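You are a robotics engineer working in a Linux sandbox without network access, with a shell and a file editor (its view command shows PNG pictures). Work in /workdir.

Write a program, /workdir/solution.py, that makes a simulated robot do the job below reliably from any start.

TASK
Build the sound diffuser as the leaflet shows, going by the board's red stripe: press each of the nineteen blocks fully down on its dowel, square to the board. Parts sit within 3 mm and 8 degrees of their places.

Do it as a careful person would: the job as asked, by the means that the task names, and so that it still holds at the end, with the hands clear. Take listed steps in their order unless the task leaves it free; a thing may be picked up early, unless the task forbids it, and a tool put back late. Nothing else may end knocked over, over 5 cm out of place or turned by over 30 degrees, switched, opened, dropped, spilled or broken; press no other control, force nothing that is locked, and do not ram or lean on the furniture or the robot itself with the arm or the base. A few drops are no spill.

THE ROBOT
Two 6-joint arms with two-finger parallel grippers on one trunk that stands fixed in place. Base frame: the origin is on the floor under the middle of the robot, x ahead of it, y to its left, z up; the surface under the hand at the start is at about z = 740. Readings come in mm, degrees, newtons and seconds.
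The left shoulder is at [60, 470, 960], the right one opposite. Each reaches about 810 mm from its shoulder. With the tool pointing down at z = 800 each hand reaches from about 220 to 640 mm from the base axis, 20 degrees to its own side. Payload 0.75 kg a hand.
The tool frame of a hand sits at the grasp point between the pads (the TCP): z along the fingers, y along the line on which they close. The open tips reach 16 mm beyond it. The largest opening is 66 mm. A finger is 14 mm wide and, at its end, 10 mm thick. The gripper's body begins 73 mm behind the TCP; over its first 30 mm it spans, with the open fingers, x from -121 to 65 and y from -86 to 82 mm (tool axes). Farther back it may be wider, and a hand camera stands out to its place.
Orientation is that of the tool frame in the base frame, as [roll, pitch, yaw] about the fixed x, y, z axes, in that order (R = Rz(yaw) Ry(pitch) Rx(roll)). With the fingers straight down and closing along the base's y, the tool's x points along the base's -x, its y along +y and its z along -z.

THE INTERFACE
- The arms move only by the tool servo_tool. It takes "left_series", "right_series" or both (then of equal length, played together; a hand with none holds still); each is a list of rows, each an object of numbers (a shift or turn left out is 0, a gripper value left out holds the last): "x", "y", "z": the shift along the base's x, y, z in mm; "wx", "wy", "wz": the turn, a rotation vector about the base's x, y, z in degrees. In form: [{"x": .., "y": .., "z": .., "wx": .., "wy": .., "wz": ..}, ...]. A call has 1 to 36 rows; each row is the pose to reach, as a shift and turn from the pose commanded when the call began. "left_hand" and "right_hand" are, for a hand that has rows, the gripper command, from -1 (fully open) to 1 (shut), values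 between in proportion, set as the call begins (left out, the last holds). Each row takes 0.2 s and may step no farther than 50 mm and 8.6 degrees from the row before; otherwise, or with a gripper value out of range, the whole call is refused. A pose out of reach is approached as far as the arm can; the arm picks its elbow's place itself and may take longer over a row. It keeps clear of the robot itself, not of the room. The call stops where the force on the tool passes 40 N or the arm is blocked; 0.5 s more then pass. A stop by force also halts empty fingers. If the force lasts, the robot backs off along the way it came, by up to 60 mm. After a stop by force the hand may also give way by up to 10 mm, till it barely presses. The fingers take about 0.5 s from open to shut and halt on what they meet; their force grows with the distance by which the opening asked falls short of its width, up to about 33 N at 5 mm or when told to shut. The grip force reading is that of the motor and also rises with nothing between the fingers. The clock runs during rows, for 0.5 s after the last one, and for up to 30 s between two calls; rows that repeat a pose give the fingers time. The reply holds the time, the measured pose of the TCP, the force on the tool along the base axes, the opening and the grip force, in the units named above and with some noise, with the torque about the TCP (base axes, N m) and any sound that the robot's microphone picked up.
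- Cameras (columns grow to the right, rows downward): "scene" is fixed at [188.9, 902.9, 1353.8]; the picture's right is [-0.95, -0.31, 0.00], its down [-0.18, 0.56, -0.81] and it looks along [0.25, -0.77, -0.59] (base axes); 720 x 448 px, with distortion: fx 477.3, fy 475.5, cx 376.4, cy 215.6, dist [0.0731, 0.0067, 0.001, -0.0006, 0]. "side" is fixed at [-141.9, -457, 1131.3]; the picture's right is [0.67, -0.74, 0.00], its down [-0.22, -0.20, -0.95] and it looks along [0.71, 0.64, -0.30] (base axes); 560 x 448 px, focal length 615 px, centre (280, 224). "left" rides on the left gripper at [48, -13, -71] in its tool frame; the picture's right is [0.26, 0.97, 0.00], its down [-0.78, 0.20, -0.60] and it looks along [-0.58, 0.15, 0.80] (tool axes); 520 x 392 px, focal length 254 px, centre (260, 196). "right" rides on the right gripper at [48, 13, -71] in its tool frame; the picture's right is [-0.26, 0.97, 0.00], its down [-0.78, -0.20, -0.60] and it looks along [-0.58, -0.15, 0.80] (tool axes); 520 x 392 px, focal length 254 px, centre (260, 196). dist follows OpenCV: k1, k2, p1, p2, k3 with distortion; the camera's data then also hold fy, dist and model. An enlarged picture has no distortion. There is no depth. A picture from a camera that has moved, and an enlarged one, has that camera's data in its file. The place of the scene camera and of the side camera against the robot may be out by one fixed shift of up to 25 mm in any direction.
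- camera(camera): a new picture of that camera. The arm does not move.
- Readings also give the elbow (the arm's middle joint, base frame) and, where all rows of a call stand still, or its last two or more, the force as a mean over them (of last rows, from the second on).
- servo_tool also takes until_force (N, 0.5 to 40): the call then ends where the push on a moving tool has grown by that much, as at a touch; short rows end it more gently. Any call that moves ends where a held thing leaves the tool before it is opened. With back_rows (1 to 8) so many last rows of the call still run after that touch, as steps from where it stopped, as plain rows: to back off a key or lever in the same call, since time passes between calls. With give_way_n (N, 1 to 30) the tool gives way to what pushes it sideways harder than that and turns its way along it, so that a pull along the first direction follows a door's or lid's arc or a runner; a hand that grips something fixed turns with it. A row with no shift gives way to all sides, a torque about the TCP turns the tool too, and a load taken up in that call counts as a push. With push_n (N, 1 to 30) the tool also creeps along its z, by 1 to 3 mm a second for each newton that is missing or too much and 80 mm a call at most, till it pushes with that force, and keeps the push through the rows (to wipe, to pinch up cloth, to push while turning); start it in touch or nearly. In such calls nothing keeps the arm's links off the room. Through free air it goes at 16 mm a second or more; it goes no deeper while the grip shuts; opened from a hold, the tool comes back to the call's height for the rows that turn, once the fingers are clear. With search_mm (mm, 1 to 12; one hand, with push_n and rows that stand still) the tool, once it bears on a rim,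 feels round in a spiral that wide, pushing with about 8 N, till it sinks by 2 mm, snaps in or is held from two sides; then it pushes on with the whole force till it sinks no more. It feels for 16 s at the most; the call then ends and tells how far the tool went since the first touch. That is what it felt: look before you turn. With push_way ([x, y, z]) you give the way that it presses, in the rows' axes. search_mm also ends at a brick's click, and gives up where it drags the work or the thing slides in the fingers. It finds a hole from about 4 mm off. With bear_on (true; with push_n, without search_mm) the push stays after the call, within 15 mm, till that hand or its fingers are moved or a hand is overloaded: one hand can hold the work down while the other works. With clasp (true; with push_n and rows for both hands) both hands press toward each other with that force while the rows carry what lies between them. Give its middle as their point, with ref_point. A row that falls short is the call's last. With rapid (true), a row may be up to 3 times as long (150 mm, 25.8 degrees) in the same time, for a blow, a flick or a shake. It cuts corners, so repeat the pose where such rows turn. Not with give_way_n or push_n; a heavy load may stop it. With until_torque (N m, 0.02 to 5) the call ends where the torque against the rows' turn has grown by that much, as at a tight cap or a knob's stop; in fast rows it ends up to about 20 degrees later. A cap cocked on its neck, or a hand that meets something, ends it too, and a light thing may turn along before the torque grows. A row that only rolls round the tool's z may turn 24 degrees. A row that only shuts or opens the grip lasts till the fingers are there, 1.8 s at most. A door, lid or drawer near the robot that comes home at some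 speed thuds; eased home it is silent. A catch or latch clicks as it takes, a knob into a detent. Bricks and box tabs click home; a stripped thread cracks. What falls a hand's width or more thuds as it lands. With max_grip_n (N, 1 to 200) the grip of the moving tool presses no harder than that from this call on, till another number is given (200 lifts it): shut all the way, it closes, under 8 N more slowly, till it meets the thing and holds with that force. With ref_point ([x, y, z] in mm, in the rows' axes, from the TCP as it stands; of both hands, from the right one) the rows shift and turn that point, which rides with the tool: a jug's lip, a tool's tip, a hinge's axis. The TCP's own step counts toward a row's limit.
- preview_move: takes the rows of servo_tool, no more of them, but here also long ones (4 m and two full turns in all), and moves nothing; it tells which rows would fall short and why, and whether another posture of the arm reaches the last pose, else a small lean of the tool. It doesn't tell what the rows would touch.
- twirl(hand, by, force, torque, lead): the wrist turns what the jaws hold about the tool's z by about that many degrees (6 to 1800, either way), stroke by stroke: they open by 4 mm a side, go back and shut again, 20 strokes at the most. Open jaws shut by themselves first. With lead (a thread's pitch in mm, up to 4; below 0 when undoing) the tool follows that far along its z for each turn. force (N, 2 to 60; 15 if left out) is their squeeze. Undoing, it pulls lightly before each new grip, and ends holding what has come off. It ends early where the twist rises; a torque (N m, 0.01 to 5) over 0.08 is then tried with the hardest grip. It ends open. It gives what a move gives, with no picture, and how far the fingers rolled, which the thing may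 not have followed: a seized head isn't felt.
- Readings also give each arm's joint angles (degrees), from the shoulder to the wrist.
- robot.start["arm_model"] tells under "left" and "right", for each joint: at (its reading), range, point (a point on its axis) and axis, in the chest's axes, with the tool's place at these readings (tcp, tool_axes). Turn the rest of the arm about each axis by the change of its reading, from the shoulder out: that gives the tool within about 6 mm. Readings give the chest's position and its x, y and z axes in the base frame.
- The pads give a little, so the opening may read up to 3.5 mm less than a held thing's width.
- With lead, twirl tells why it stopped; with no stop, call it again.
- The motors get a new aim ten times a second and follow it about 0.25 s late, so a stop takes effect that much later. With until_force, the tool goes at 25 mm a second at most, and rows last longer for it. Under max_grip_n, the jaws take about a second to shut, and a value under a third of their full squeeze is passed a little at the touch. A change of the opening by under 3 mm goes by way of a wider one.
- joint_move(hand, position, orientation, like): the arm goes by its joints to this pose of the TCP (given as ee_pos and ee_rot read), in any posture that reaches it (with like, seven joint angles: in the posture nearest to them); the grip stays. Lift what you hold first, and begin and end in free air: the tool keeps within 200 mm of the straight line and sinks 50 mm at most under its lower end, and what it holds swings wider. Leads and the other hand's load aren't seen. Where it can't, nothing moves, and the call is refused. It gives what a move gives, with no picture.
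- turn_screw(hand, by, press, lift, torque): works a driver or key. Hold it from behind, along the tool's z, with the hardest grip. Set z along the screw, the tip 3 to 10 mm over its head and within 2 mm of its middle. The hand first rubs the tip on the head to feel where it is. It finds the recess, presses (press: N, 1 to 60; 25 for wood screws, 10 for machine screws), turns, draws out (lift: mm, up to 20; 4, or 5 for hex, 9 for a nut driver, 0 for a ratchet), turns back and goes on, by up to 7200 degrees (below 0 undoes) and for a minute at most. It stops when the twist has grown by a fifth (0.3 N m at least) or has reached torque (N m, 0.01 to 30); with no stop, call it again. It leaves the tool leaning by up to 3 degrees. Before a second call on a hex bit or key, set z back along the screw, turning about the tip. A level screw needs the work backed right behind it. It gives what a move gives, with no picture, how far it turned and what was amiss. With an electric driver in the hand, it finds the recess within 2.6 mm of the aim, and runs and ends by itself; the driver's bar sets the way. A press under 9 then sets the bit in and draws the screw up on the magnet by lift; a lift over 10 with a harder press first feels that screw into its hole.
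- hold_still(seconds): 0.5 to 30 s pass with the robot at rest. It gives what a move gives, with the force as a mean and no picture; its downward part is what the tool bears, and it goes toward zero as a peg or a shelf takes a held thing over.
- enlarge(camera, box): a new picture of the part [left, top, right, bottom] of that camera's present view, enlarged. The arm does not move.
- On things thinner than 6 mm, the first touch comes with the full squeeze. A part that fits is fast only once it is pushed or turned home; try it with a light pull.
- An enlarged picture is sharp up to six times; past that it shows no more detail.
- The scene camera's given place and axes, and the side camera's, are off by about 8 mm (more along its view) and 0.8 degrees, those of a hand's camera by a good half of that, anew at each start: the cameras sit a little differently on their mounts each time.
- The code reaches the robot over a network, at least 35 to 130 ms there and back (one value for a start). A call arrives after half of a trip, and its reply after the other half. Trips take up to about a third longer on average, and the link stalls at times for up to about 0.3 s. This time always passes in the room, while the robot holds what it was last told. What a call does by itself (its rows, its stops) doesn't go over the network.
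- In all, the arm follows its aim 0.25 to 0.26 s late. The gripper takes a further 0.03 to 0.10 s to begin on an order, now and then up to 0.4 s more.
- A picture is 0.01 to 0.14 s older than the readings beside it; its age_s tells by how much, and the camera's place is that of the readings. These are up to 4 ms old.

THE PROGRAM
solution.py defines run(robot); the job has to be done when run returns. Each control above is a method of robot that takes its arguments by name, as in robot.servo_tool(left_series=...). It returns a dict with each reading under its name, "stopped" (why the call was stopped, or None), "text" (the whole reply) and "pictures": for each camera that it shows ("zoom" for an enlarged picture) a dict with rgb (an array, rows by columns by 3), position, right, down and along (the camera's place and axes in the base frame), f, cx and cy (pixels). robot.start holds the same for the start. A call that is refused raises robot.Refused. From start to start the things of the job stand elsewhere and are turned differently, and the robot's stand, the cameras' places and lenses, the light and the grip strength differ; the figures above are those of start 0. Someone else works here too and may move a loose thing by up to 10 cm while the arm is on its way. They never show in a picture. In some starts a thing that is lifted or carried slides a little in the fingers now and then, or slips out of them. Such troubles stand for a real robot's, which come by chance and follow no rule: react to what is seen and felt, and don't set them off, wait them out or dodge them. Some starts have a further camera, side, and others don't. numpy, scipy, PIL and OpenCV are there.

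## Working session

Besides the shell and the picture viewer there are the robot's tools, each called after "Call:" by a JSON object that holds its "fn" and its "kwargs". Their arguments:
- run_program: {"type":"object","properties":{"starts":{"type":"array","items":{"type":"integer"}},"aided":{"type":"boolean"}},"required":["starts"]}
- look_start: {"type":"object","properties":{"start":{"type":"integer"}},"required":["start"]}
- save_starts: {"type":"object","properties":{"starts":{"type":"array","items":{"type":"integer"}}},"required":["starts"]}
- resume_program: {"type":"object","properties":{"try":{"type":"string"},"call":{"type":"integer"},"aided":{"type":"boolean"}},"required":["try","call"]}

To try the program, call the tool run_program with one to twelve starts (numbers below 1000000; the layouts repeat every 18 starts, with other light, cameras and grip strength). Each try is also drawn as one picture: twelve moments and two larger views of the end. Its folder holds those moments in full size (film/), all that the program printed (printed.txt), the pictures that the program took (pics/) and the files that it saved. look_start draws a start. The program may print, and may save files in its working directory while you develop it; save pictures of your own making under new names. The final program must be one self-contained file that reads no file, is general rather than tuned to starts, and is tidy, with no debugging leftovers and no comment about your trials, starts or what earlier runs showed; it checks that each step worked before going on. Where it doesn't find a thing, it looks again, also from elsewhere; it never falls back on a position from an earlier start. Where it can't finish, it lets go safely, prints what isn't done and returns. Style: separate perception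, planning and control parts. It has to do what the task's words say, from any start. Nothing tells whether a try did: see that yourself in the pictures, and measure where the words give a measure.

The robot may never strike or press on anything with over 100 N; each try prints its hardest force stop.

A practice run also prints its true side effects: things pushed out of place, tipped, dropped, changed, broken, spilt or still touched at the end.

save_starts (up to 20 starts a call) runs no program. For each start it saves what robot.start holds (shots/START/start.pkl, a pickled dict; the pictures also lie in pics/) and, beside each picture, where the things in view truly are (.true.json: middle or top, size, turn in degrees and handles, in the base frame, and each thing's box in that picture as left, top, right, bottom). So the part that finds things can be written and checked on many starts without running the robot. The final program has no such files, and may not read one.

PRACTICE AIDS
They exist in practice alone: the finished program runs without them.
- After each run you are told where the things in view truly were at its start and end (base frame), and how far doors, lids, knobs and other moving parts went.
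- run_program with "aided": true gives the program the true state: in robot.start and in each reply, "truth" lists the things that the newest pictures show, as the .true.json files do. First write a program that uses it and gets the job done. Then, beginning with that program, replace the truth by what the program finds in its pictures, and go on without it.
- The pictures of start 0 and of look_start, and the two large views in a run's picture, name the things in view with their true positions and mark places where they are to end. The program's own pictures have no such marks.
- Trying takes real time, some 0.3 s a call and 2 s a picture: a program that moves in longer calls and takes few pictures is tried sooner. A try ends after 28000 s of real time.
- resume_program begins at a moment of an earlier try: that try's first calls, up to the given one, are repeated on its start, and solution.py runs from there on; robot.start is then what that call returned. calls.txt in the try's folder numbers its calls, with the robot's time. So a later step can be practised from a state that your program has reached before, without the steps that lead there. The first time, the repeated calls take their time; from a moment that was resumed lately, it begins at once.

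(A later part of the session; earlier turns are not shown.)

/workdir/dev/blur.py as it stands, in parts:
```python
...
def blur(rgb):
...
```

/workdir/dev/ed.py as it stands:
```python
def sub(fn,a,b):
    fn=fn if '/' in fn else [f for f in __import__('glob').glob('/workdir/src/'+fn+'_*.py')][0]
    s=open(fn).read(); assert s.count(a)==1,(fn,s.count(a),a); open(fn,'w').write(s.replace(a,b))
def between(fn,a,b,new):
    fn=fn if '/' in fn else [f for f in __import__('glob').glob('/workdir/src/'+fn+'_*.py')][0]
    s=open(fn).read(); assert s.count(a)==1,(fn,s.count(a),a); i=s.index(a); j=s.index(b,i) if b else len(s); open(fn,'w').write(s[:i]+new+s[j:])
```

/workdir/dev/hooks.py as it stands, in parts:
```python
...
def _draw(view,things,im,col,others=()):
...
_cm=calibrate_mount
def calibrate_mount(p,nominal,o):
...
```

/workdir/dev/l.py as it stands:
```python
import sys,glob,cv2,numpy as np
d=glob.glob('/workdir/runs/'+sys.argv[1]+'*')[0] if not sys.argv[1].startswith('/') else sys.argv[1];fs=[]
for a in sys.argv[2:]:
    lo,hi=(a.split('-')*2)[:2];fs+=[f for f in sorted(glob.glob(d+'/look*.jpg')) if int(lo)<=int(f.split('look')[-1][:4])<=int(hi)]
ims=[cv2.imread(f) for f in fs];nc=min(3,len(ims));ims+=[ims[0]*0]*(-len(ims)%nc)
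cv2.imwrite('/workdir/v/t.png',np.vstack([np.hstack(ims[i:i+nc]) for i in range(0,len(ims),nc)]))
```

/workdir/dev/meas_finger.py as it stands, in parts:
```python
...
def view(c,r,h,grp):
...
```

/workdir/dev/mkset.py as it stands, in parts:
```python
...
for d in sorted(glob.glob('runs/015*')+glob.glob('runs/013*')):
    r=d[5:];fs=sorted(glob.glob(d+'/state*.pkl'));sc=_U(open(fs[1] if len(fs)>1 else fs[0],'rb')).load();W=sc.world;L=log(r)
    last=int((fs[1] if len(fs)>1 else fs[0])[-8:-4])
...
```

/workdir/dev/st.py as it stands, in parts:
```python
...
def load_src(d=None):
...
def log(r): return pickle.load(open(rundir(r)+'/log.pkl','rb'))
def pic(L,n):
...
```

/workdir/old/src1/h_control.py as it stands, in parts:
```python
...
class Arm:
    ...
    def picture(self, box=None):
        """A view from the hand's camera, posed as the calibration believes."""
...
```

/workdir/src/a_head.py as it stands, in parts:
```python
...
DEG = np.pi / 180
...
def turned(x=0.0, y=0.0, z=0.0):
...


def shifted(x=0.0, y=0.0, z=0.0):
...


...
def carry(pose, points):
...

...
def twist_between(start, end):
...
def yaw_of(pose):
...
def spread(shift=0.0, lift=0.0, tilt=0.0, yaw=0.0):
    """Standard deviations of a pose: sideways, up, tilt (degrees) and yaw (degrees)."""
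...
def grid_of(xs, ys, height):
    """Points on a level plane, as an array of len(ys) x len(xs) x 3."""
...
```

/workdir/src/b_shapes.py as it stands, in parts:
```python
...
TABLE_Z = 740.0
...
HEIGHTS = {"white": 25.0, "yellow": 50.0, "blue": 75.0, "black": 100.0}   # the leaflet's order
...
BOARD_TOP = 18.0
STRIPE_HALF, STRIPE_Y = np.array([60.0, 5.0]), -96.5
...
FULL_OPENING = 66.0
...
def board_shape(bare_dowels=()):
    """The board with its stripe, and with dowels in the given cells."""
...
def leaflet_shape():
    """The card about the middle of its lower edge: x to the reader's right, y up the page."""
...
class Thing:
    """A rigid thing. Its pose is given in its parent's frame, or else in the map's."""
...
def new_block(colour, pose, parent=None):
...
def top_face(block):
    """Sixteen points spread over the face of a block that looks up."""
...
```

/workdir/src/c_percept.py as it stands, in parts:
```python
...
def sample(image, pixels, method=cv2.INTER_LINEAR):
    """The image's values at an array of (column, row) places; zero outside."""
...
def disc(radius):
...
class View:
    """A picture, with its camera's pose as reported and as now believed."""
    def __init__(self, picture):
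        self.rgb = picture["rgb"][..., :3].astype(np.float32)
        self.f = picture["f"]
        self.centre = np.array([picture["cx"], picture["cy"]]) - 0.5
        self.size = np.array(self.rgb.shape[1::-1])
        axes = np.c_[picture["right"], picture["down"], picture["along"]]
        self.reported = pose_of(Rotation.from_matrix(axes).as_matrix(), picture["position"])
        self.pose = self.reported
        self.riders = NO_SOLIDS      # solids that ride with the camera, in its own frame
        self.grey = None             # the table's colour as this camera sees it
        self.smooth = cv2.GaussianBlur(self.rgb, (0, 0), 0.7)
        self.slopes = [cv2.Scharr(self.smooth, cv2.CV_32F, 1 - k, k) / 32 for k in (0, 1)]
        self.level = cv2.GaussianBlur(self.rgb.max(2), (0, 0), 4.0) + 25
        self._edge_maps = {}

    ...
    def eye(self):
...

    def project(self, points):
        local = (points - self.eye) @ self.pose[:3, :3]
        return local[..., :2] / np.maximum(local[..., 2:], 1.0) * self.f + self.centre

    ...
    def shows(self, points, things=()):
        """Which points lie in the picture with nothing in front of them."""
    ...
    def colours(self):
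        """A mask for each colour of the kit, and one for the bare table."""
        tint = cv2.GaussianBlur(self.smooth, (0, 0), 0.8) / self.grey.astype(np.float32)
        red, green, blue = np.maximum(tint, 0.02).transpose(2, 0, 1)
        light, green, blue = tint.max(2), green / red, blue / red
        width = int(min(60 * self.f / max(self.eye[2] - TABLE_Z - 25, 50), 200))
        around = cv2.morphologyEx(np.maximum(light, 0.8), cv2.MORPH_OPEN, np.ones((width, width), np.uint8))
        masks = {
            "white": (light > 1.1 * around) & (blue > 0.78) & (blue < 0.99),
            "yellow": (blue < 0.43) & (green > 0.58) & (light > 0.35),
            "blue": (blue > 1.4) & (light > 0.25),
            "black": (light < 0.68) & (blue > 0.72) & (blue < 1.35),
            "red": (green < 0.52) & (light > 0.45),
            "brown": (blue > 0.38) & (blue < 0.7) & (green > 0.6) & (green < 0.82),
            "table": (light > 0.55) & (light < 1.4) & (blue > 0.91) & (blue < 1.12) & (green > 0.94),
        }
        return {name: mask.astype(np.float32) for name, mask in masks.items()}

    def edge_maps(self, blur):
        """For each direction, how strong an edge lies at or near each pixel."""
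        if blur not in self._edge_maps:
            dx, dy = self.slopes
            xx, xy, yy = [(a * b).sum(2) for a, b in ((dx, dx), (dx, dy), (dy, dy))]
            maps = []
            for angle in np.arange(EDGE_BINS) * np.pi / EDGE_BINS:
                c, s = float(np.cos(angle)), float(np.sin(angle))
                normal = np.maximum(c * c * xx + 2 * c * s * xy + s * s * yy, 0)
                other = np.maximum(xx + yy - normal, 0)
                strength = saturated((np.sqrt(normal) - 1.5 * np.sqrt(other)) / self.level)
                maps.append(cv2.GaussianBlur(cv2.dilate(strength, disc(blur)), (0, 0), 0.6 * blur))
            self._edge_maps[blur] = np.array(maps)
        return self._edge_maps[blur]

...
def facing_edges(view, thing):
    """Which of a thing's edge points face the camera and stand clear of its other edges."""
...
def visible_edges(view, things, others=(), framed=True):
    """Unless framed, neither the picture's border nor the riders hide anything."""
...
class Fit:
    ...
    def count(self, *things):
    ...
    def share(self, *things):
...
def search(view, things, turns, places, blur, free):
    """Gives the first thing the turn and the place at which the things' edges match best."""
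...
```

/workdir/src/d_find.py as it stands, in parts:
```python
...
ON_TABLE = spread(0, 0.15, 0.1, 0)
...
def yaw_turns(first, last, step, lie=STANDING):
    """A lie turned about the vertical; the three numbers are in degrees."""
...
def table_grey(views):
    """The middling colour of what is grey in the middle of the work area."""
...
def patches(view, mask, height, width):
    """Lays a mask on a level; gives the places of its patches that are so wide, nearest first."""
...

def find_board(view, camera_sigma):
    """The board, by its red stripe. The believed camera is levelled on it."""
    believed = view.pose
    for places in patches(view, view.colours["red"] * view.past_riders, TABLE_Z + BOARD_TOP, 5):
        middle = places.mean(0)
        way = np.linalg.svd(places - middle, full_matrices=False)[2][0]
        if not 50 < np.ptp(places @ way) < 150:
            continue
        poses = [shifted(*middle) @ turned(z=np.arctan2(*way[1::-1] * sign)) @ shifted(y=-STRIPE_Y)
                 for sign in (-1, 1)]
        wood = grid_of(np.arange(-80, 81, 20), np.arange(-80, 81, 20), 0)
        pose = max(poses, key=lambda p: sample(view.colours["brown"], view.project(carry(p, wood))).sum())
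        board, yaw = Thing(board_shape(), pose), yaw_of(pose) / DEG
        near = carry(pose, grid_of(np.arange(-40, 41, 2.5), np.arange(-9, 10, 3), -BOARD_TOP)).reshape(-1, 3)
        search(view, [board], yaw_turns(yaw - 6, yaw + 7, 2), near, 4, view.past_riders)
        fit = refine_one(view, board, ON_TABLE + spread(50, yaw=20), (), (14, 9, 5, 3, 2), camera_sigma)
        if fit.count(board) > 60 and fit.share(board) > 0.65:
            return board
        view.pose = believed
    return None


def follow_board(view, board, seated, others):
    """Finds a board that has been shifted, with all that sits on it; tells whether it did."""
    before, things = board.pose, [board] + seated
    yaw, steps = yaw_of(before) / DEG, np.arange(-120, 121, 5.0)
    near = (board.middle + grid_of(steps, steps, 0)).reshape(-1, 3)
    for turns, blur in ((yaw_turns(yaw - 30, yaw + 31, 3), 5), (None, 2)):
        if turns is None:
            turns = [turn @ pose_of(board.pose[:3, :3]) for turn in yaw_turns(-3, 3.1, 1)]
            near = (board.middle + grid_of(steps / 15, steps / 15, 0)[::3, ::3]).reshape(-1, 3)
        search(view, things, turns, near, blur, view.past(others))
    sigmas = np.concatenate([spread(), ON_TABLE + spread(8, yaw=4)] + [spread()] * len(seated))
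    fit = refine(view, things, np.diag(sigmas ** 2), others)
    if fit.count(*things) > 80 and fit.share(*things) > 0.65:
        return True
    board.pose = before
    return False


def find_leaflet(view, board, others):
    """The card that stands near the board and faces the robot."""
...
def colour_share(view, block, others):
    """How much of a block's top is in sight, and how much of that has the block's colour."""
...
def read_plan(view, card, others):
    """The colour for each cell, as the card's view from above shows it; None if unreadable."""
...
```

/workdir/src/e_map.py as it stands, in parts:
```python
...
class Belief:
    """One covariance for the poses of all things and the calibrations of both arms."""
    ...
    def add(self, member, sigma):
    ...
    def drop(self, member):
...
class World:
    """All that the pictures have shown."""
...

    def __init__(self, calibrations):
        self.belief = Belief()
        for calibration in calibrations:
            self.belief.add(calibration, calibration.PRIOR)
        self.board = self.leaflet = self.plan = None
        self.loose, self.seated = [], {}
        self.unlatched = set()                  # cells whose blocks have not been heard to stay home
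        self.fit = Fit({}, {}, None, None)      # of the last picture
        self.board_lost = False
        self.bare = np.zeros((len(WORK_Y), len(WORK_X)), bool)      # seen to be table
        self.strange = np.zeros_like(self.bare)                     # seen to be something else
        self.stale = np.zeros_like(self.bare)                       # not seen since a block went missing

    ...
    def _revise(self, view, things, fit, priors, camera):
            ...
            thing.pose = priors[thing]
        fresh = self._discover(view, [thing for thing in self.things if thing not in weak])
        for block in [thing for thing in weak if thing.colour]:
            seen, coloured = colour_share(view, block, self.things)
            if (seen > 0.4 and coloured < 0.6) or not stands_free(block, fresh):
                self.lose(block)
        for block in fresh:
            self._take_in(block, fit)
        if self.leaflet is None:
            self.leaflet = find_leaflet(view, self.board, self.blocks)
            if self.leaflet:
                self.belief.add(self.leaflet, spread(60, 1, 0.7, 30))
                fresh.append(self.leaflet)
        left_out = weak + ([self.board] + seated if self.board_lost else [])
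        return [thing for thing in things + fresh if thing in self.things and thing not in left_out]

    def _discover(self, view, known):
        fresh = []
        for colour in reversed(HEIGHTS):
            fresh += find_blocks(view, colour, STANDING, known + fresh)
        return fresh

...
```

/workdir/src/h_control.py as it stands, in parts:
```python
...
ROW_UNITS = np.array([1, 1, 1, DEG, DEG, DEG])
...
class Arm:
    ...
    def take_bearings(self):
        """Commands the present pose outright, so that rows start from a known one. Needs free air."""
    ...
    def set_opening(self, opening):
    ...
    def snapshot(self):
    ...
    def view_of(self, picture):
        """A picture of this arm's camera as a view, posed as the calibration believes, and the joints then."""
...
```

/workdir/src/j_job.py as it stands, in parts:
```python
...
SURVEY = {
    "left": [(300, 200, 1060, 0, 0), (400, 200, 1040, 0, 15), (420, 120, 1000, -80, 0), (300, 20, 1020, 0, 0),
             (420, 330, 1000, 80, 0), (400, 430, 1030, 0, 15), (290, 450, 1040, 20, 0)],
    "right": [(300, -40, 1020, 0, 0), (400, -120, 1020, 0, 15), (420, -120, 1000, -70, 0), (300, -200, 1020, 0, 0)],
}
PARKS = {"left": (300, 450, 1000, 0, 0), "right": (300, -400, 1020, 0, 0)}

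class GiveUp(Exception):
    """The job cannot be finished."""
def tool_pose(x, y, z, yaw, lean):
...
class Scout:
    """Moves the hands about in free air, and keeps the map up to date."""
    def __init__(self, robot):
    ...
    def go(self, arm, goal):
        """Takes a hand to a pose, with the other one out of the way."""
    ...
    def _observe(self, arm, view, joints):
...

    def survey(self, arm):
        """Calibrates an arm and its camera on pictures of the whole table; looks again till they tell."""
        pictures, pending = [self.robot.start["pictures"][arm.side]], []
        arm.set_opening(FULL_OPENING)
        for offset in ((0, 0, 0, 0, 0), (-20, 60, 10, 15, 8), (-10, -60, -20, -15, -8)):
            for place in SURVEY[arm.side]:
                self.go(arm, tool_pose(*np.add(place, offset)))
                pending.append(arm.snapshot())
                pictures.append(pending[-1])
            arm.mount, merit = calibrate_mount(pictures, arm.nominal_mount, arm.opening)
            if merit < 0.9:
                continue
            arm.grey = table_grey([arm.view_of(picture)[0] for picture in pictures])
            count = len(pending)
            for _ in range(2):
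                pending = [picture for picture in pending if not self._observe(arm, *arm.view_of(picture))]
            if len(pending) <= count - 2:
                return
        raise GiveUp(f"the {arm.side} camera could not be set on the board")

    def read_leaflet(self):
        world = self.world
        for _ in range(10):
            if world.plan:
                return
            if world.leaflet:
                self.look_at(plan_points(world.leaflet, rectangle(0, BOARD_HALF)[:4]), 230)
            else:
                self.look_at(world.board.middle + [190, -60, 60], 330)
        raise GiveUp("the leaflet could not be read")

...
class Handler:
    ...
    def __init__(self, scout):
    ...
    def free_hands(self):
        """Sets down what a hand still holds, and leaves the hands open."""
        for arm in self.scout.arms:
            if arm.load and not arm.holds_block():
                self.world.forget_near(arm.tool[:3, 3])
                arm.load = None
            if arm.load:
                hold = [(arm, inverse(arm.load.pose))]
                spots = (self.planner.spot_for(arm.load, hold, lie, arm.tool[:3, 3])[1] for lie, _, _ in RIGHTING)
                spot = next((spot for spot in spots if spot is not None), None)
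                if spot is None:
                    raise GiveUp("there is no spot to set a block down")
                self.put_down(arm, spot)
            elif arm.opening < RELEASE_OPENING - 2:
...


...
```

```bash
cd /workdir && cat > dev/t18.py <<'E'
exec(open('/workdir/dev/st.py').read());load_src()
L=log('015_start103');ps=[pic(L,n) for n in range(1,18) if L[n][0]=='camera']
sc=Scout(type('R',(),dict(start=L[0][2])));arm=sc.arms[0];arm.opening=66
arm.mount,_=_cm(ps,arm.nominal_mount,66)
arm.grey=table_grey([arm.view_of(p)[0] for p in ps])
_ro=refine_one;ims=[]
def refine_one(view,thing,*a,**k):
    im=view.rgb.astype(np.uint8);_draw(view,[thing],im,(255,0,255));P=view.pose
    f=_ro(view,thing,*a,**k);print(f.count(thing),f.share(thing),thing.middle,yaw_of(thing.pose)/DEG,twist_between(P,view.pose)/ROW_UNITS)
    _draw(view,[thing],im,(0,255,0));ims.append(im[...,::-1]);return f
for p in ps:
    v=arm.view_of(p)[0];print('--');find_board(v,spread(8,8,3,0.1))
cv2.imwrite('v/t.png',np.hstack(ims[:3]))
E
python3 dev/t18.py
```

```text
--
216 0.5968617554121683 [405.39 143.01 740.  ] -86.4449592783426 [  0.18   1.91  10.37 -10.78   1.84   0.  ]
--
--
--
227 0.6584628619654024 [408.66 233.8  740.01] -88.7762332646467 [  0.1   -0.28 -20.63   3.08   1.33   0.  ]
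--
--
--
```

View /workdir/v/t.png

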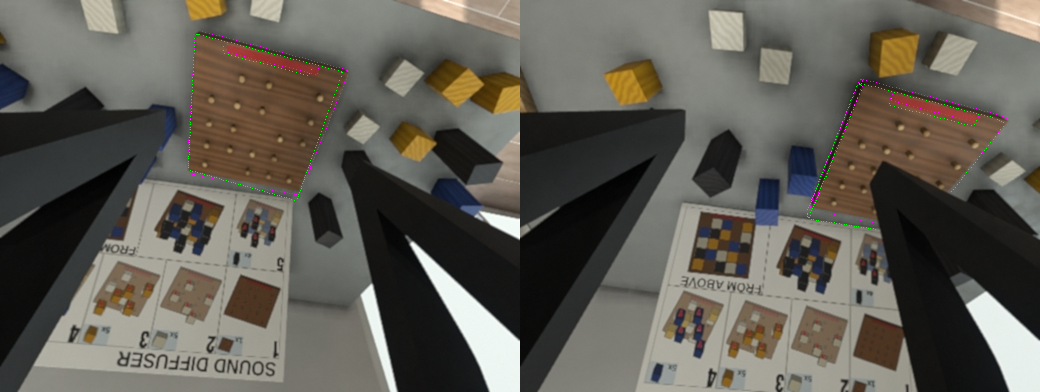

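```bash
cd /workdir && python3 dev/l.py 015_start118 17-17 29-31; python3 -c "
import cv2;a=cv2.imread('v/t.png');cv2.imwrite('v/t.png',a[:1176])"
```

```text
(no output)
```

View /workdir/v/t.png

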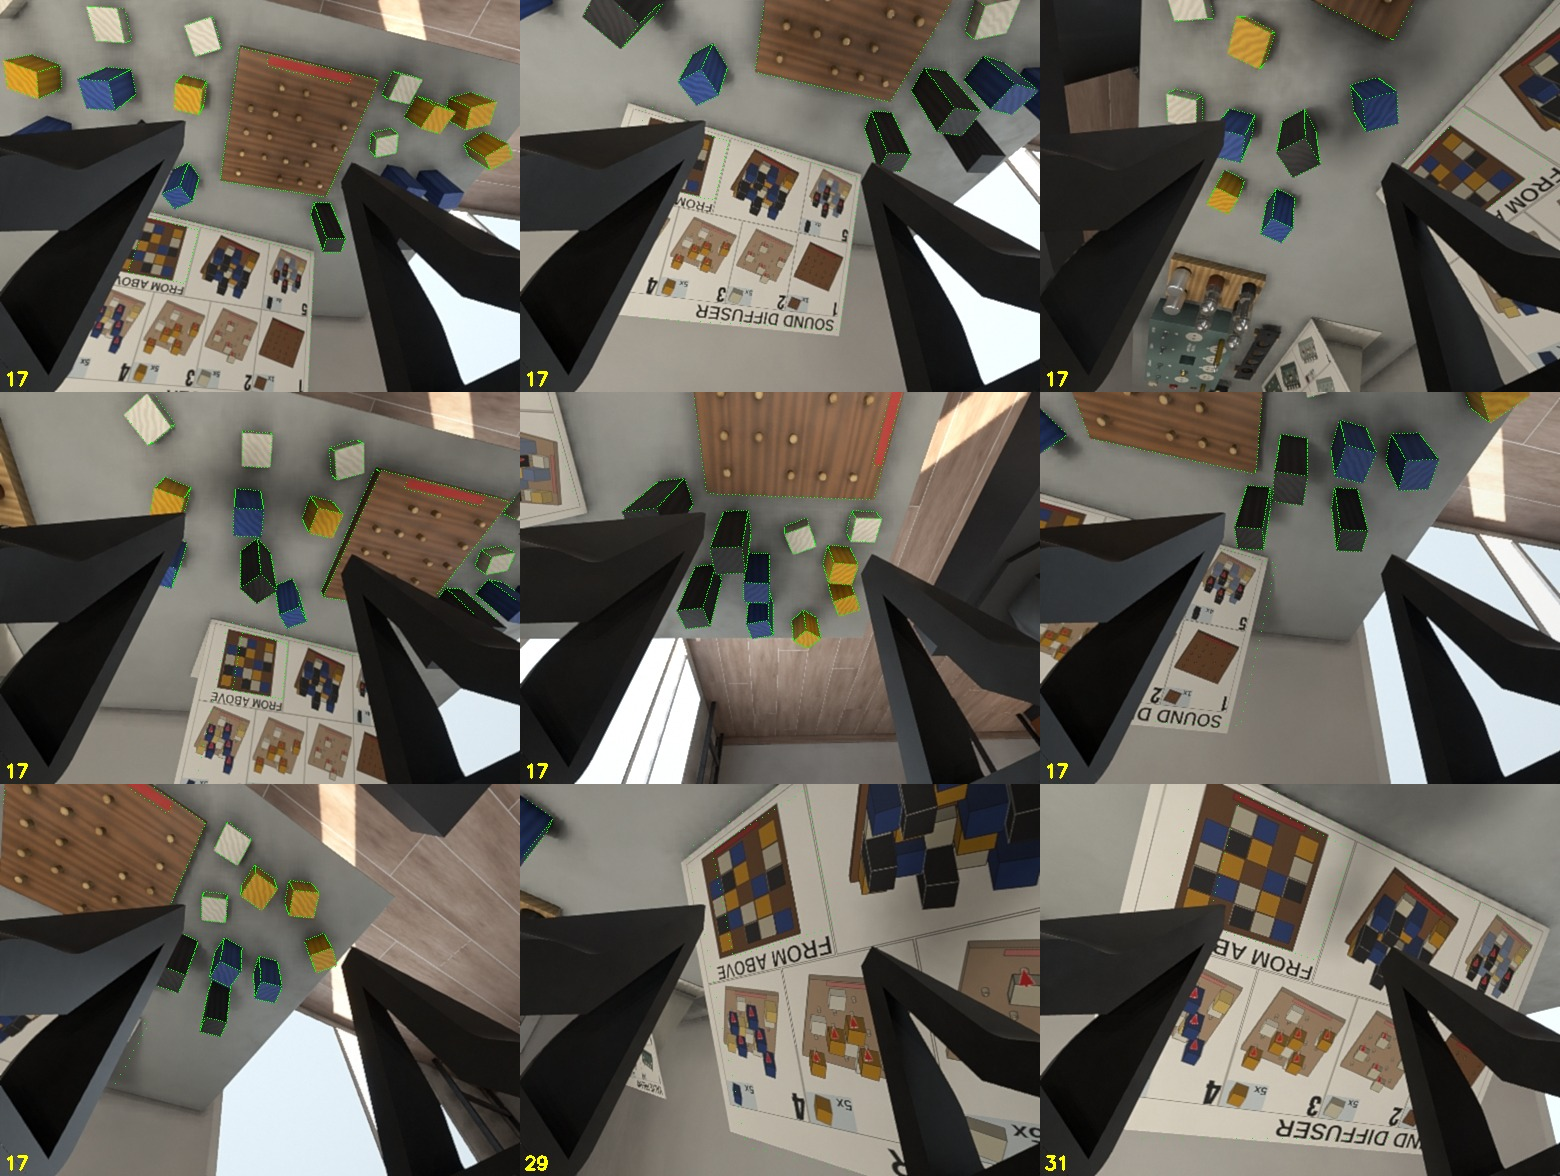

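```bash
cd /workdir && python3 - <<'E'
exec(open('dev/ed.py').read())
sub('c','''    def project(self, points):''','''    def of_mask(self, mask):
        """The same view with nothing but a mask in its picture."""
        view = View(dict(self.picture, rgb=np.dstack([mask * 200] * 3)))
        view.pose, view.riders = self.pose, self.riders
        return view

    def project(self, points):''')
sub('c','''        self.rgb = picture["rgb"][..., :3].astype(np.float32)
''','''        self.picture = picture
        self.rgb = picture["rgb"][..., :3].astype(np.float32)
''')
between('d','def find_board(','def follow_board','''def find_board(view, camera_sigma):
    """The board, by its red stripe and its outline. The believed camera is levelled on it."""
    believed, sigma = view.pose, ON_TABLE + spread(50, yaw=20)
    for places in patches(view, view.colours["red"] * view.past_riders, TABLE_Z + BOARD_TOP, 5):
        middle = places.mean(0)
        way = np.linalg.svd(places - middle, full_matrices=False)[2][0]
        if not 50 < np.ptp(places @ way) < 150:
            continue
        poses = [shifted(*middle) @ turned(z=np.arctan2(*way[1::-1] * sign)) @ shifted(y=-STRIPE_Y)
                 for sign in (-1, 1)]
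        wood = grid_of(np.arange(-80, 81, 20), np.arange(-80, 81, 20), 0)
        pose = max(poses, key=lambda p: sample(view.colours["brown"], view.project(carry(p, wood))).sum())
        board, yaw = Thing(board_shape(), pose), yaw_of(pose) / DEG
        near = carry(pose, grid_of(np.arange(-40, 41, 2.5), np.arange(-9, 10, 3), -BOARD_TOP)).reshape(-1, 3)
        outline = view.of_mask(cv2.morphologyEx(view.colours["brown"], cv2.MORPH_OPEN, disc(1)))
        search(outline, [board], yaw_turns(yaw - 6, yaw + 7, 2), near, 4, view.past_riders)
        rough = board.pose
        tries = []
        for guide in (outline, view):
            guide.pose, board.pose = believed, rough
            refine_one(guide, board, sigma, (), (14, 9, 5), camera_sigma)
            view.pose = guide.pose
            fit = refine_one(view, board, sigma, (), (4, 3, 2), camera_sigma)
            tries.append((fit.share(board) * (fit.count(board) > 100), view.pose, board.pose))
        share, view.pose, board.pose = max(tries, key=lambda entry: entry[0])
        if share > 0.72:
            return board
        view.pose = believed
    return None


''')
between('e','''        if self.leaflet is None:
            self.leaflet = find_leaflet''','''        left_out = weak''','''        fresh += self._revise_leaflet(view, self.leaflet is None or self.leaflet in weak)
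''')
sub('e','''    def _discover(self''','''    def _revise_leaflet(self, view, missing):
        """Seeks the leaflet anew if it is missing, or if it cannot be read where it is believed to be."""
        if not missing and (self.plan or read_plan(view, self.leaflet, self.blocks)):
            return []
        card = find_leaflet(view, self.board, self.blocks)
        if card is None or not (missing or read_plan(view, card, self.blocks)):
            return []
        if self.leaflet:
            self.belief.drop(self.leaflet)
        self.leaflet = card
        self.belief.add(card, spread(60, 1, 0.7, 30))
        return [card]

    def _discover(self''')
E
sed -i "s/    r=d\[5:\];fs=sorted(glob.glob(d+'\/state\*.pkl'));/    r=d[5:];fs=sorted(glob.glob(d+'\/state*.pkl'))\n    if not fs: continue\n    /" dev/mkset.py; python3 dev/mkset.py
cat > dev/t19.py <<'E'
# first sight of the board in every survey picture of the left arm
exec(open('/workdir/dev/st.py').read());load_src()
for d in sorted(glob.glob('runs/015*')+glob.glob('runs/013*')+glob.glob('runs/010*'))[int(sys.argv[1])::2]:
    L=log(d[5:]);ps=[pic(L,n) for n in range(1,18) if L[n][0]=='camera']
    sc=Scout(type('R',(),dict(start=L[0][2])));arm=sc.arms[0];arm.opening=66
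    arm.mount,_=_cm(ps,arm.nominal_mount,66)
    arm.grey=table_grey([arm.view_of(p)[0] for p in ps]);o=[]
    for k,p in enumerate(ps):
        v=arm.view_of(p)[0];P=v.pose;b=find_board(v,spread(8,8,3,0.1))
        if b:
            f=refine_one(v,b,spread(),(),(2,));o.append('%d: %.2f %s'%(k,f.share(b),(twist_between(P,v.pose)/ROW_UNITS)[2:5].round().astype(int)))
    print(d[5:],*o)
E
python3 dev/t19.py 0 > v/a.txt & python3 dev/t19.py 1; wait; cat v/a.txt
```

```text
213
010_start16 0: 0.95 [1 4 0] 2: 0.92 [6 4 0] 3: 0.99 [-2  4 -1]
010_start8 0: 0.94 [1 2 0] 2: 0.97 [ 3  1 -1] 3: 0.99 [-2  2 -1]
013_start15 0: 0.75 [2 4 0] 2: 0.93 [1 3 0] 3: 0.83 [-8  3 -2]
013_start4 0: 0.96 [0 3 1] 3: 0.98 [0 3 1]
013_start8 0: 0.94 [1 2 0] 2: 0.96 [ 2  1 -1] 3: 0.99 [-2  2 -1]
015_start103 0: 0.97 [-3  1 -3] 3: 0.94 [-2  0 -3]
015_start106 0: 0.96 [-2  5  0] 1: 0.95 [-3  4  0] 2: 0.81 [ 5  4 -1] 3: 0.98 [-3  5 -1]
015_start109 0: 0.97 [-1 -2 -1] 3: 0.97 [ 0 -2 -1]
015_start112 0: 0.92 [2 3 1] 3: 0.97 [0 3 1]
015_start116 0: 0.94 [1 2 0] 2: 0.97 [ 3  2 -1] 3: 0.99 [-2  1  0]
015_start118 0: 0.94 [-2  3  1] 3: 0.79 [10  2  2] 4: 0.87 [-1  0  2]
010_start11 0: 0.92 [-3 -2  1] 1: 0.94 [ 1 -2  3] 6: 0.81 [-3 -2 -2]
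010_start4 0: 0.97 [0 2 1] 3: 0.98 [-1  3  1]
013_start11 0: 0.91 [-2 -2  1] 1: 0.93 [ 0 -2  2] 6: 0.82 [ 3 -2 -2]
013_start16 0: 0.98 [0 4 0] 2: 0.91 [6 4 0] 3: 0.98 [-2  4 -1]
013_start7 3: 0.94 [-2  2 -3]
015_start102 0: 0.99 [-1  1  1] 3: 0.97 [1 1 1]
015_start105 0: 0.93 [-4  3  0] 2: 0.94 [-1  3 -1] 3: 0.96 [-8  3 -1]
015_start108 0: 0.97 [-4 -1 -1] 3: 0.95 [ 1 -1 -1]
015_start111 0: 0.86 [-1  5  0] 2: 0.86 [ 2  6 -1] 3: 0.78 [-7  5 -1]
015_start114 0: 0.81 [-6  2 -4] 3: 0.85 [-2  1 -2]
015_start117 0: 0.98 [-2  1  0] 3: 0.96 [1 1 1] 4: 0.92 [-1 -1  0] 6: 0.99 [1 1 1]
```

```bash
cd /workdir && cat > dev/t18.py <<'E'
exec(open('/workdir/dev/st.py').read());load_src()
_ro=refine_one;ims=[]
def refine_one(view,thing,*a,**k):
    im=view.rgb.astype(np.uint8);_draw(view,[thing],im,(255,0,255));P=view.pose
    f=_ro(view,thing,*a,**k);print(f.count(thing),'%.2f'%f.share(thing),thing.middle,twist_between(P,view.pose)/ROW_UNITS)
    _draw(view,[thing],im,(0,255,0));c=view.project(thing.middle).astype(int);x=np.clip(c[0]-130,0,260);y=np.clip(c[1]-120,0,152);ims.append(cv2.resize(im[y:y+240,x:x+260,::-1],None,fx=1.5,fy=1.5));return f
for r in ('013_start15','013_start7','015_start114'):
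    L=log(r);ps=[pic(L,n) for n in range(1,18) if L[n][0]=='camera']
    sc=Scout(type('R',(),dict(start=L[0][2])));arm=sc.arms[0];arm.opening=66
    arm.mount,_=_cm(ps,arm.nominal_mount,66)
    arm.grey=table_grey([arm.view_of(p)[0] for p in ps])
    v=arm.view_of(ps[0])[0];print('--');find_board(v,spread(8,8,3,0.1))
cv2.imwrite('v/t.png',np.vstack([np.hstack(ims[i:i+4]) for i in range(0,len(ims),4)]))
E
python3 dev/t18.py
```

```text
--
164 0.96 [417.36  80.88 740.  ] [-0.21 -0.72 -1.81  3.68 -1.05 -0.  ]
161 0.75 [411.46  82.27 740.  ] [ 0.15 -0.04  3.41  0.26  1.18 -0.  ]
165 0.76 [407.85  83.52 740.  ] [ 0.04 -0.79  3.13  4.09  0.66  0.01]
161 0.74 [411.13  82.83 740.  ] [-0.08  0.02 -1.12 -0.09 -0.45  0.  ]
--
--
216 0.95 [387.36 229.21 740.  ] [-0.53 -0.43 -2.27  2.57 -2.89 -0.  ]
216 0.80 [392.46 225.94 740.  ] [-0.13  0.08 -3.66 -0.38 -0.65 -0.  ]
216 0.79 [384.8  222.91 740.  ] [-0.47 -0.27 -1.87  1.72 -2.39  0.  ]
216 0.80 [392.39 225.77 740.  ] [-0.19 -0.07 -3.99  0.44 -1.13 -0.  ]
```

View /workdir/v/t.png

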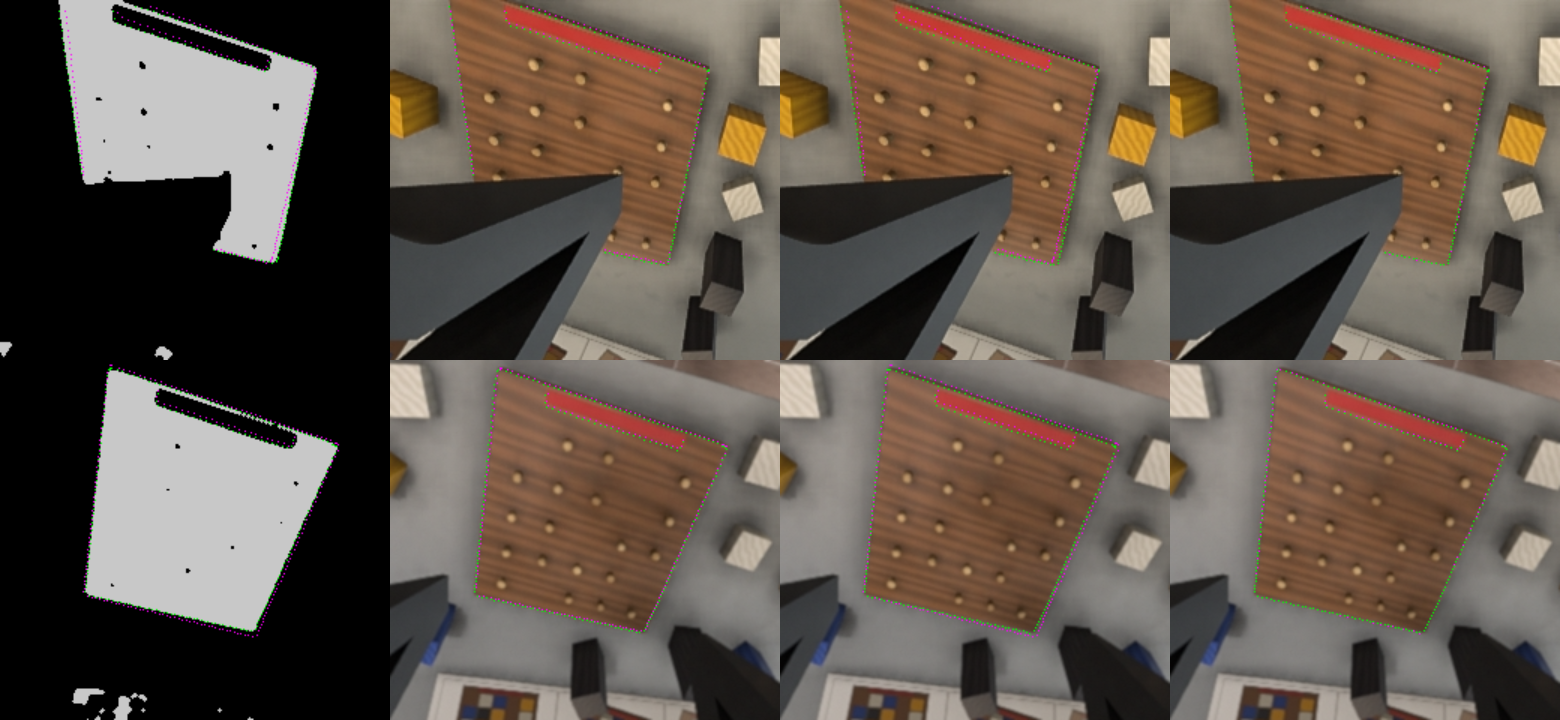

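```bash
cd /workdir && python3 - <<'E'
exec(open('dev/ed.py').read())
between('d','''        rough = board.pose
''','''        view.pose = believed
    return None


def follow_board''','''        rough = refine_one(outline, board, sigma, (), (14, 9, 5, 3), camera_sigma)
        view.pose = outline.pose
        fit = refine_one(view, board, sigma, (), (4, 3, 2), camera_sigma)
        if fit.count(board) > 100 and rough.share(board) > 0.7 and fit.share(board) > 0.62:
            return board
''')
sub('e','''    def __init__(self, calibrations):
        self.belief = Belief()
        for calibration in calibrations:
            self.belief.add(calibration, calibration.PRIOR)
''','''    def __init__(self, calibrations):
        self.calibrations = calibrations
        self.clear()

    def clear(self):
        self.belief = Belief()
        for calibration in self.calibrations:
            calibration.errors[:] = 0
            self.belief.add(calibration, calibration.PRIOR)
''')
between('j','    def survey(self, arm):','    def read_leaflet','''    def survey(self):
        """Maps the table from above; starts afresh, with further pictures, till they agree."""
        pictures = {arm: [] for arm in self.arms}
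        for offset in SURVEY_OFFSETS:
            self.world.clear()
            for arm in self.arms:
                arm.set_opening(FULL_OPENING)
                arm.take_bearings()
            for arm in self.arms:
                fresh = []
                for place in SURVEY[arm.side]:
                    self.go(arm, tool_pose(*np.add(place, offset)))
                    fresh.append(arm.snapshot())
                pictures[arm] = fresh + pictures[arm]
            if all(self._calibrate(arm, pictures[arm]) for arm in self.arms) and len(self.world.loose) >= 10:
                return
        raise GiveUp("the board and its blocks are not to be found")

    def _calibrate(self, arm, pictures):
        """Sets an arm's camera on its fingers, and takes the pictures into the map; tells whether most fit."""
        arm.mount, merit = calibrate_mount(pictures, arm.nominal_mount, arm.opening)
        if merit < 0.9:
            return False
        arm.grey = table_grey([arm.view_of(picture)[0] for picture in pictures])
        pending = pictures
        for _ in range(2):
            pending = [picture for picture in pending if not self._observe(arm, *arm.view_of(picture))]
        return len(pending) <= len(pictures) / 2

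''')
sub('j','''PARKS = {''','''SURVEY_OFFSETS = ((0, 0, 0, 0, 0), (-20, 60, 10, 15, 8), (-30, -60, -20, -15, -8), (-40, 0, 20, 30, 0))
PARKS = {''')
sub('j','''        for arm in self.scout.arms:
            arm.take_bearings()
        for arm in self.scout.arms:
            self.scout.survey(arm)
''','''        self.scout.survey()
''')
E
cat > dev/t20.py <<'E'
# recall and false finds of the block finder
exec(open('/workdir/dev/st.py').read());load_src()
from multiprocessing import Pool
cv2.setNumThreads(1)
S=pickle.load(open('dev/set.pkl','rb'))
def load(e):
    r,n,p,pose,riders,grey,bp,lp,bl=e
    v=View(dict(p,rgb=cv2.imdecode(p['rgb'],1)));v.pose,v.riders,v.grey=pose,riders,grey
    return v,[Thing(board_shape(),bp),Thing(leaflet_shape(),lp)],[new_block(c,P) for c,P in bl]
def one(k):
    v,known,blocks=load(S[k]);t=time.process_time()
    found=World._discover(World([]),v,known);t=time.process_time()-t;out=[]
    for b in blocks:
        others=known+[o for o in blocks if o is not b]
        can=v.shows(top_face(b),others).all() and len(visible_edges(v,[b],others).thing)>0.8*facing_edges(v,b).sum() and np.linalg.norm((b.middle-v.eye)[:2])<1.3*(v.eye[2]-b.middle[2]-HEIGHTS[b.colour]/2)
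        hit=any(f.colour==b.colour and np.linalg.norm(f.middle-b.middle)<6 for f in found)
        if can: out.append((b.colour,'hit' if hit else 'miss',k,b.middle.round()))
    for f in found:
        if not any(f.colour==b.colour and np.linalg.norm(f.middle-b.middle)<6 for b in blocks): out.append((f.colour,'false',k,f.middle.round()))
    return t,out
if __name__=='__main__':
    import time
    os.environ['OMP_NUM_THREADS']='1'
    with Pool(2) as P: R=P.map(one,range(len(S)),8)
    O=sum([o for t,o in R],[]);pickle.dump(O,open('dev/t20.pkl','wb'))
    print('time',np.mean([t for t,o in R]),sorted(Counter((c,w) for c,w,*_ in O).items()))
    print([(c,S[k][0],k,p.tolist()[:2]) for c,w,k,p in O if w=='false'])
E
OMP_NUM_THREADS=1 OPENBLAS_NUM_THREADS=1 python3 dev/t20.py
```

```text
time 2.5387662504460087 [(('black', 'hit'), 132), (('black', 'miss'), 18), (('blue', 'false'), 6), (('blue', 'hit'), 246), (('blue', 'miss'), 3), (('white', 'false'), 16), (('white', 'hit'), 220), (('white', 'miss'), 45), (('yellow', 'false'), 1), (('yellow', 'hit'), 266), (('yellow', 'miss'), 1)]
[('white', '013_start11', 1, [397.0, 378.0]), ('white', '013_start11', 4, [397.0, 378.0]), ('white', '013_start11', 6, [397.0, 378.0]), ('white', '013_start11', 11, [397.0, 378.0]), ('blue', '013_start16', 37, [543.0, 19.0]), ('blue', '013_start16', 38, [543.0, 19.0]), ('blue', '013_start16', 39, [543.0, 19.0]), ('blue', '013_start16', 43, [543.0, 19.0]), ('blue', '013_start16', 44, [543.0, 20.0]), ('white', '013_start4', 50, [360.0, 38.0]), ('white', '013_start4', 52, [360.0, 38.0]), ('white', '013_start4', 53, [360.0, 38.0]), ('white', '013_start4', 60, [360.0, 38.0]), ('white', '013_start4', 61, [361.0, 38.0]), ('white', '013_start7', 68, [317.0, -37.0]), ('white', '013_start7', 75, [318.0, -38.0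]), ('white', '013_start7', 78, [317.0, -37.0]), ('white', '013_start8', 85, [341.0, 10.0]), ('white', '013_start8', 89, [341.0, 10.0]), ('white', '013_start8', 92, [341.0, 10.0]), ('white', '013_start8', 93, [341.0, 10.0]), ('yellow', '015_start111', 154, [391.0, -171.0]), ('blue', '015_start112', 167, [551.0, 404.0])]
```

```bash
cd /workdir && python3 - <<'E'
exec(open('dev/ed.py').read())
between('c','''        width = int(min(60''','''        masks = {''','''        around = self._local_light(light, (blue > 0.8) & (blue < 1.2) & (light > 0.62) & (self.past_riders > 0.9))
''')
sub('c','''"white": (light > 1.1 * around) & (blue > 0.78) & (blue < 0.99),''','''"white": (light > 1.15 * around) & (blue > 0.78) & (blue < 0.99),''')
sub('c','''    def edge_maps(self, blur):''','''    def _local_light(self, light, greyish):
        """The middling brightness of what is greyish within some two blocks' width of each pixel."""
        width = int(90 * self.f / max(self.eye[2] - TABLE_Z - 25, 80)) // 8 * 2 + 1
        levels = np.arange(0.6, 2.2, 0.05)
        light, greyish = light[::4, ::4], greyish[::4, ::4].astype(np.float32)
        half = cv2.blur(greyish, (width, width)) / 2
        above = sum(cv2.blur(greyish * (light > level), (width, width)) > half for level in levels)
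        return cv2.resize(np.float32(0.575 + 0.05 * above), tuple(map(int, self.size)))

    def edge_maps(self, blur):''')
s=open('dev/t20.py').read().replace("if w=='false'])","if w=='false' and S[k][0]>'015'])");open('dev/t20.py','w').write(s)
E
export OMP_NUM_THREADS=1 OPENBLAS_NUM_THREADS=1; python3 dev/t20.py
cat > dev/t21.py <<'E'
exec(open('dev/t20.py').read().split("if __name__")[0])
O=[o for o in pickle.load(open('dev/t20.pkl','rb')) if o[1]=='miss'];ims=[]
for c,w,k,p in O:
    v,known,blocks=load(S[k]);b=min(blocks,key=lambda b:np.linalg.norm(b.middle-p));others=known+[o for o in blocks if o is not b]
    f=refine_one(v,b,ON_TABLE+spread(4,yaw=6),others);cs=colour_share(v,b,others)
    ps=[len(q) for q in patches(v,v.colours[c]*v.past_riders,TABLE_Z+HEIGHTS[c],18) if np.linalg.norm((q-b.middle)[:,:2],axis=1).min()<4]
    im=np.hstack([sample(a,v.project(b.middle)+grid_of(np.arange(-40,40),np.arange(-40,40),0)[...,:2]) for a in (v.rgb[...,::-1].copy(),np.dstack([v.colours[c]*255]*3))]).astype(np.uint8)
    im=np.vstack([im,np.zeros((14,160,3),np.uint8)]);cv2.putText(im,'%d %.2f %.2f %s'%(k,f.share(b),cs[1],ps),(0,91),0,.4,(0,255,255));ims.append(im)
ims+=[ims[0]*0]*(-len(ims)%9);cv2.imwrite('v/t.png',np.vstack([np.hstack(ims[i:i+9]) for i in range(0,len(ims),9)]))
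E
python3 dev/t21.py
```

```text
time 1.6821855559765266 [(('black', 'hit'), 132), (('black', 'miss'), 18), (('blue', 'false'), 6), (('blue', 'hit'), 246), (('blue', 'miss'), 3), (('white', 'false'), 18), (('white', 'hit'), 228), (('white', 'miss'), 37), (('yellow', 'false'), 1), (('yellow', 'hit'), 266), (('yellow', 'miss'), 1)]
[('yellow', '015_start111', 154, [391.0, -171.0]), ('blue', '015_start112', 167, [551.0, 404.0])]
```

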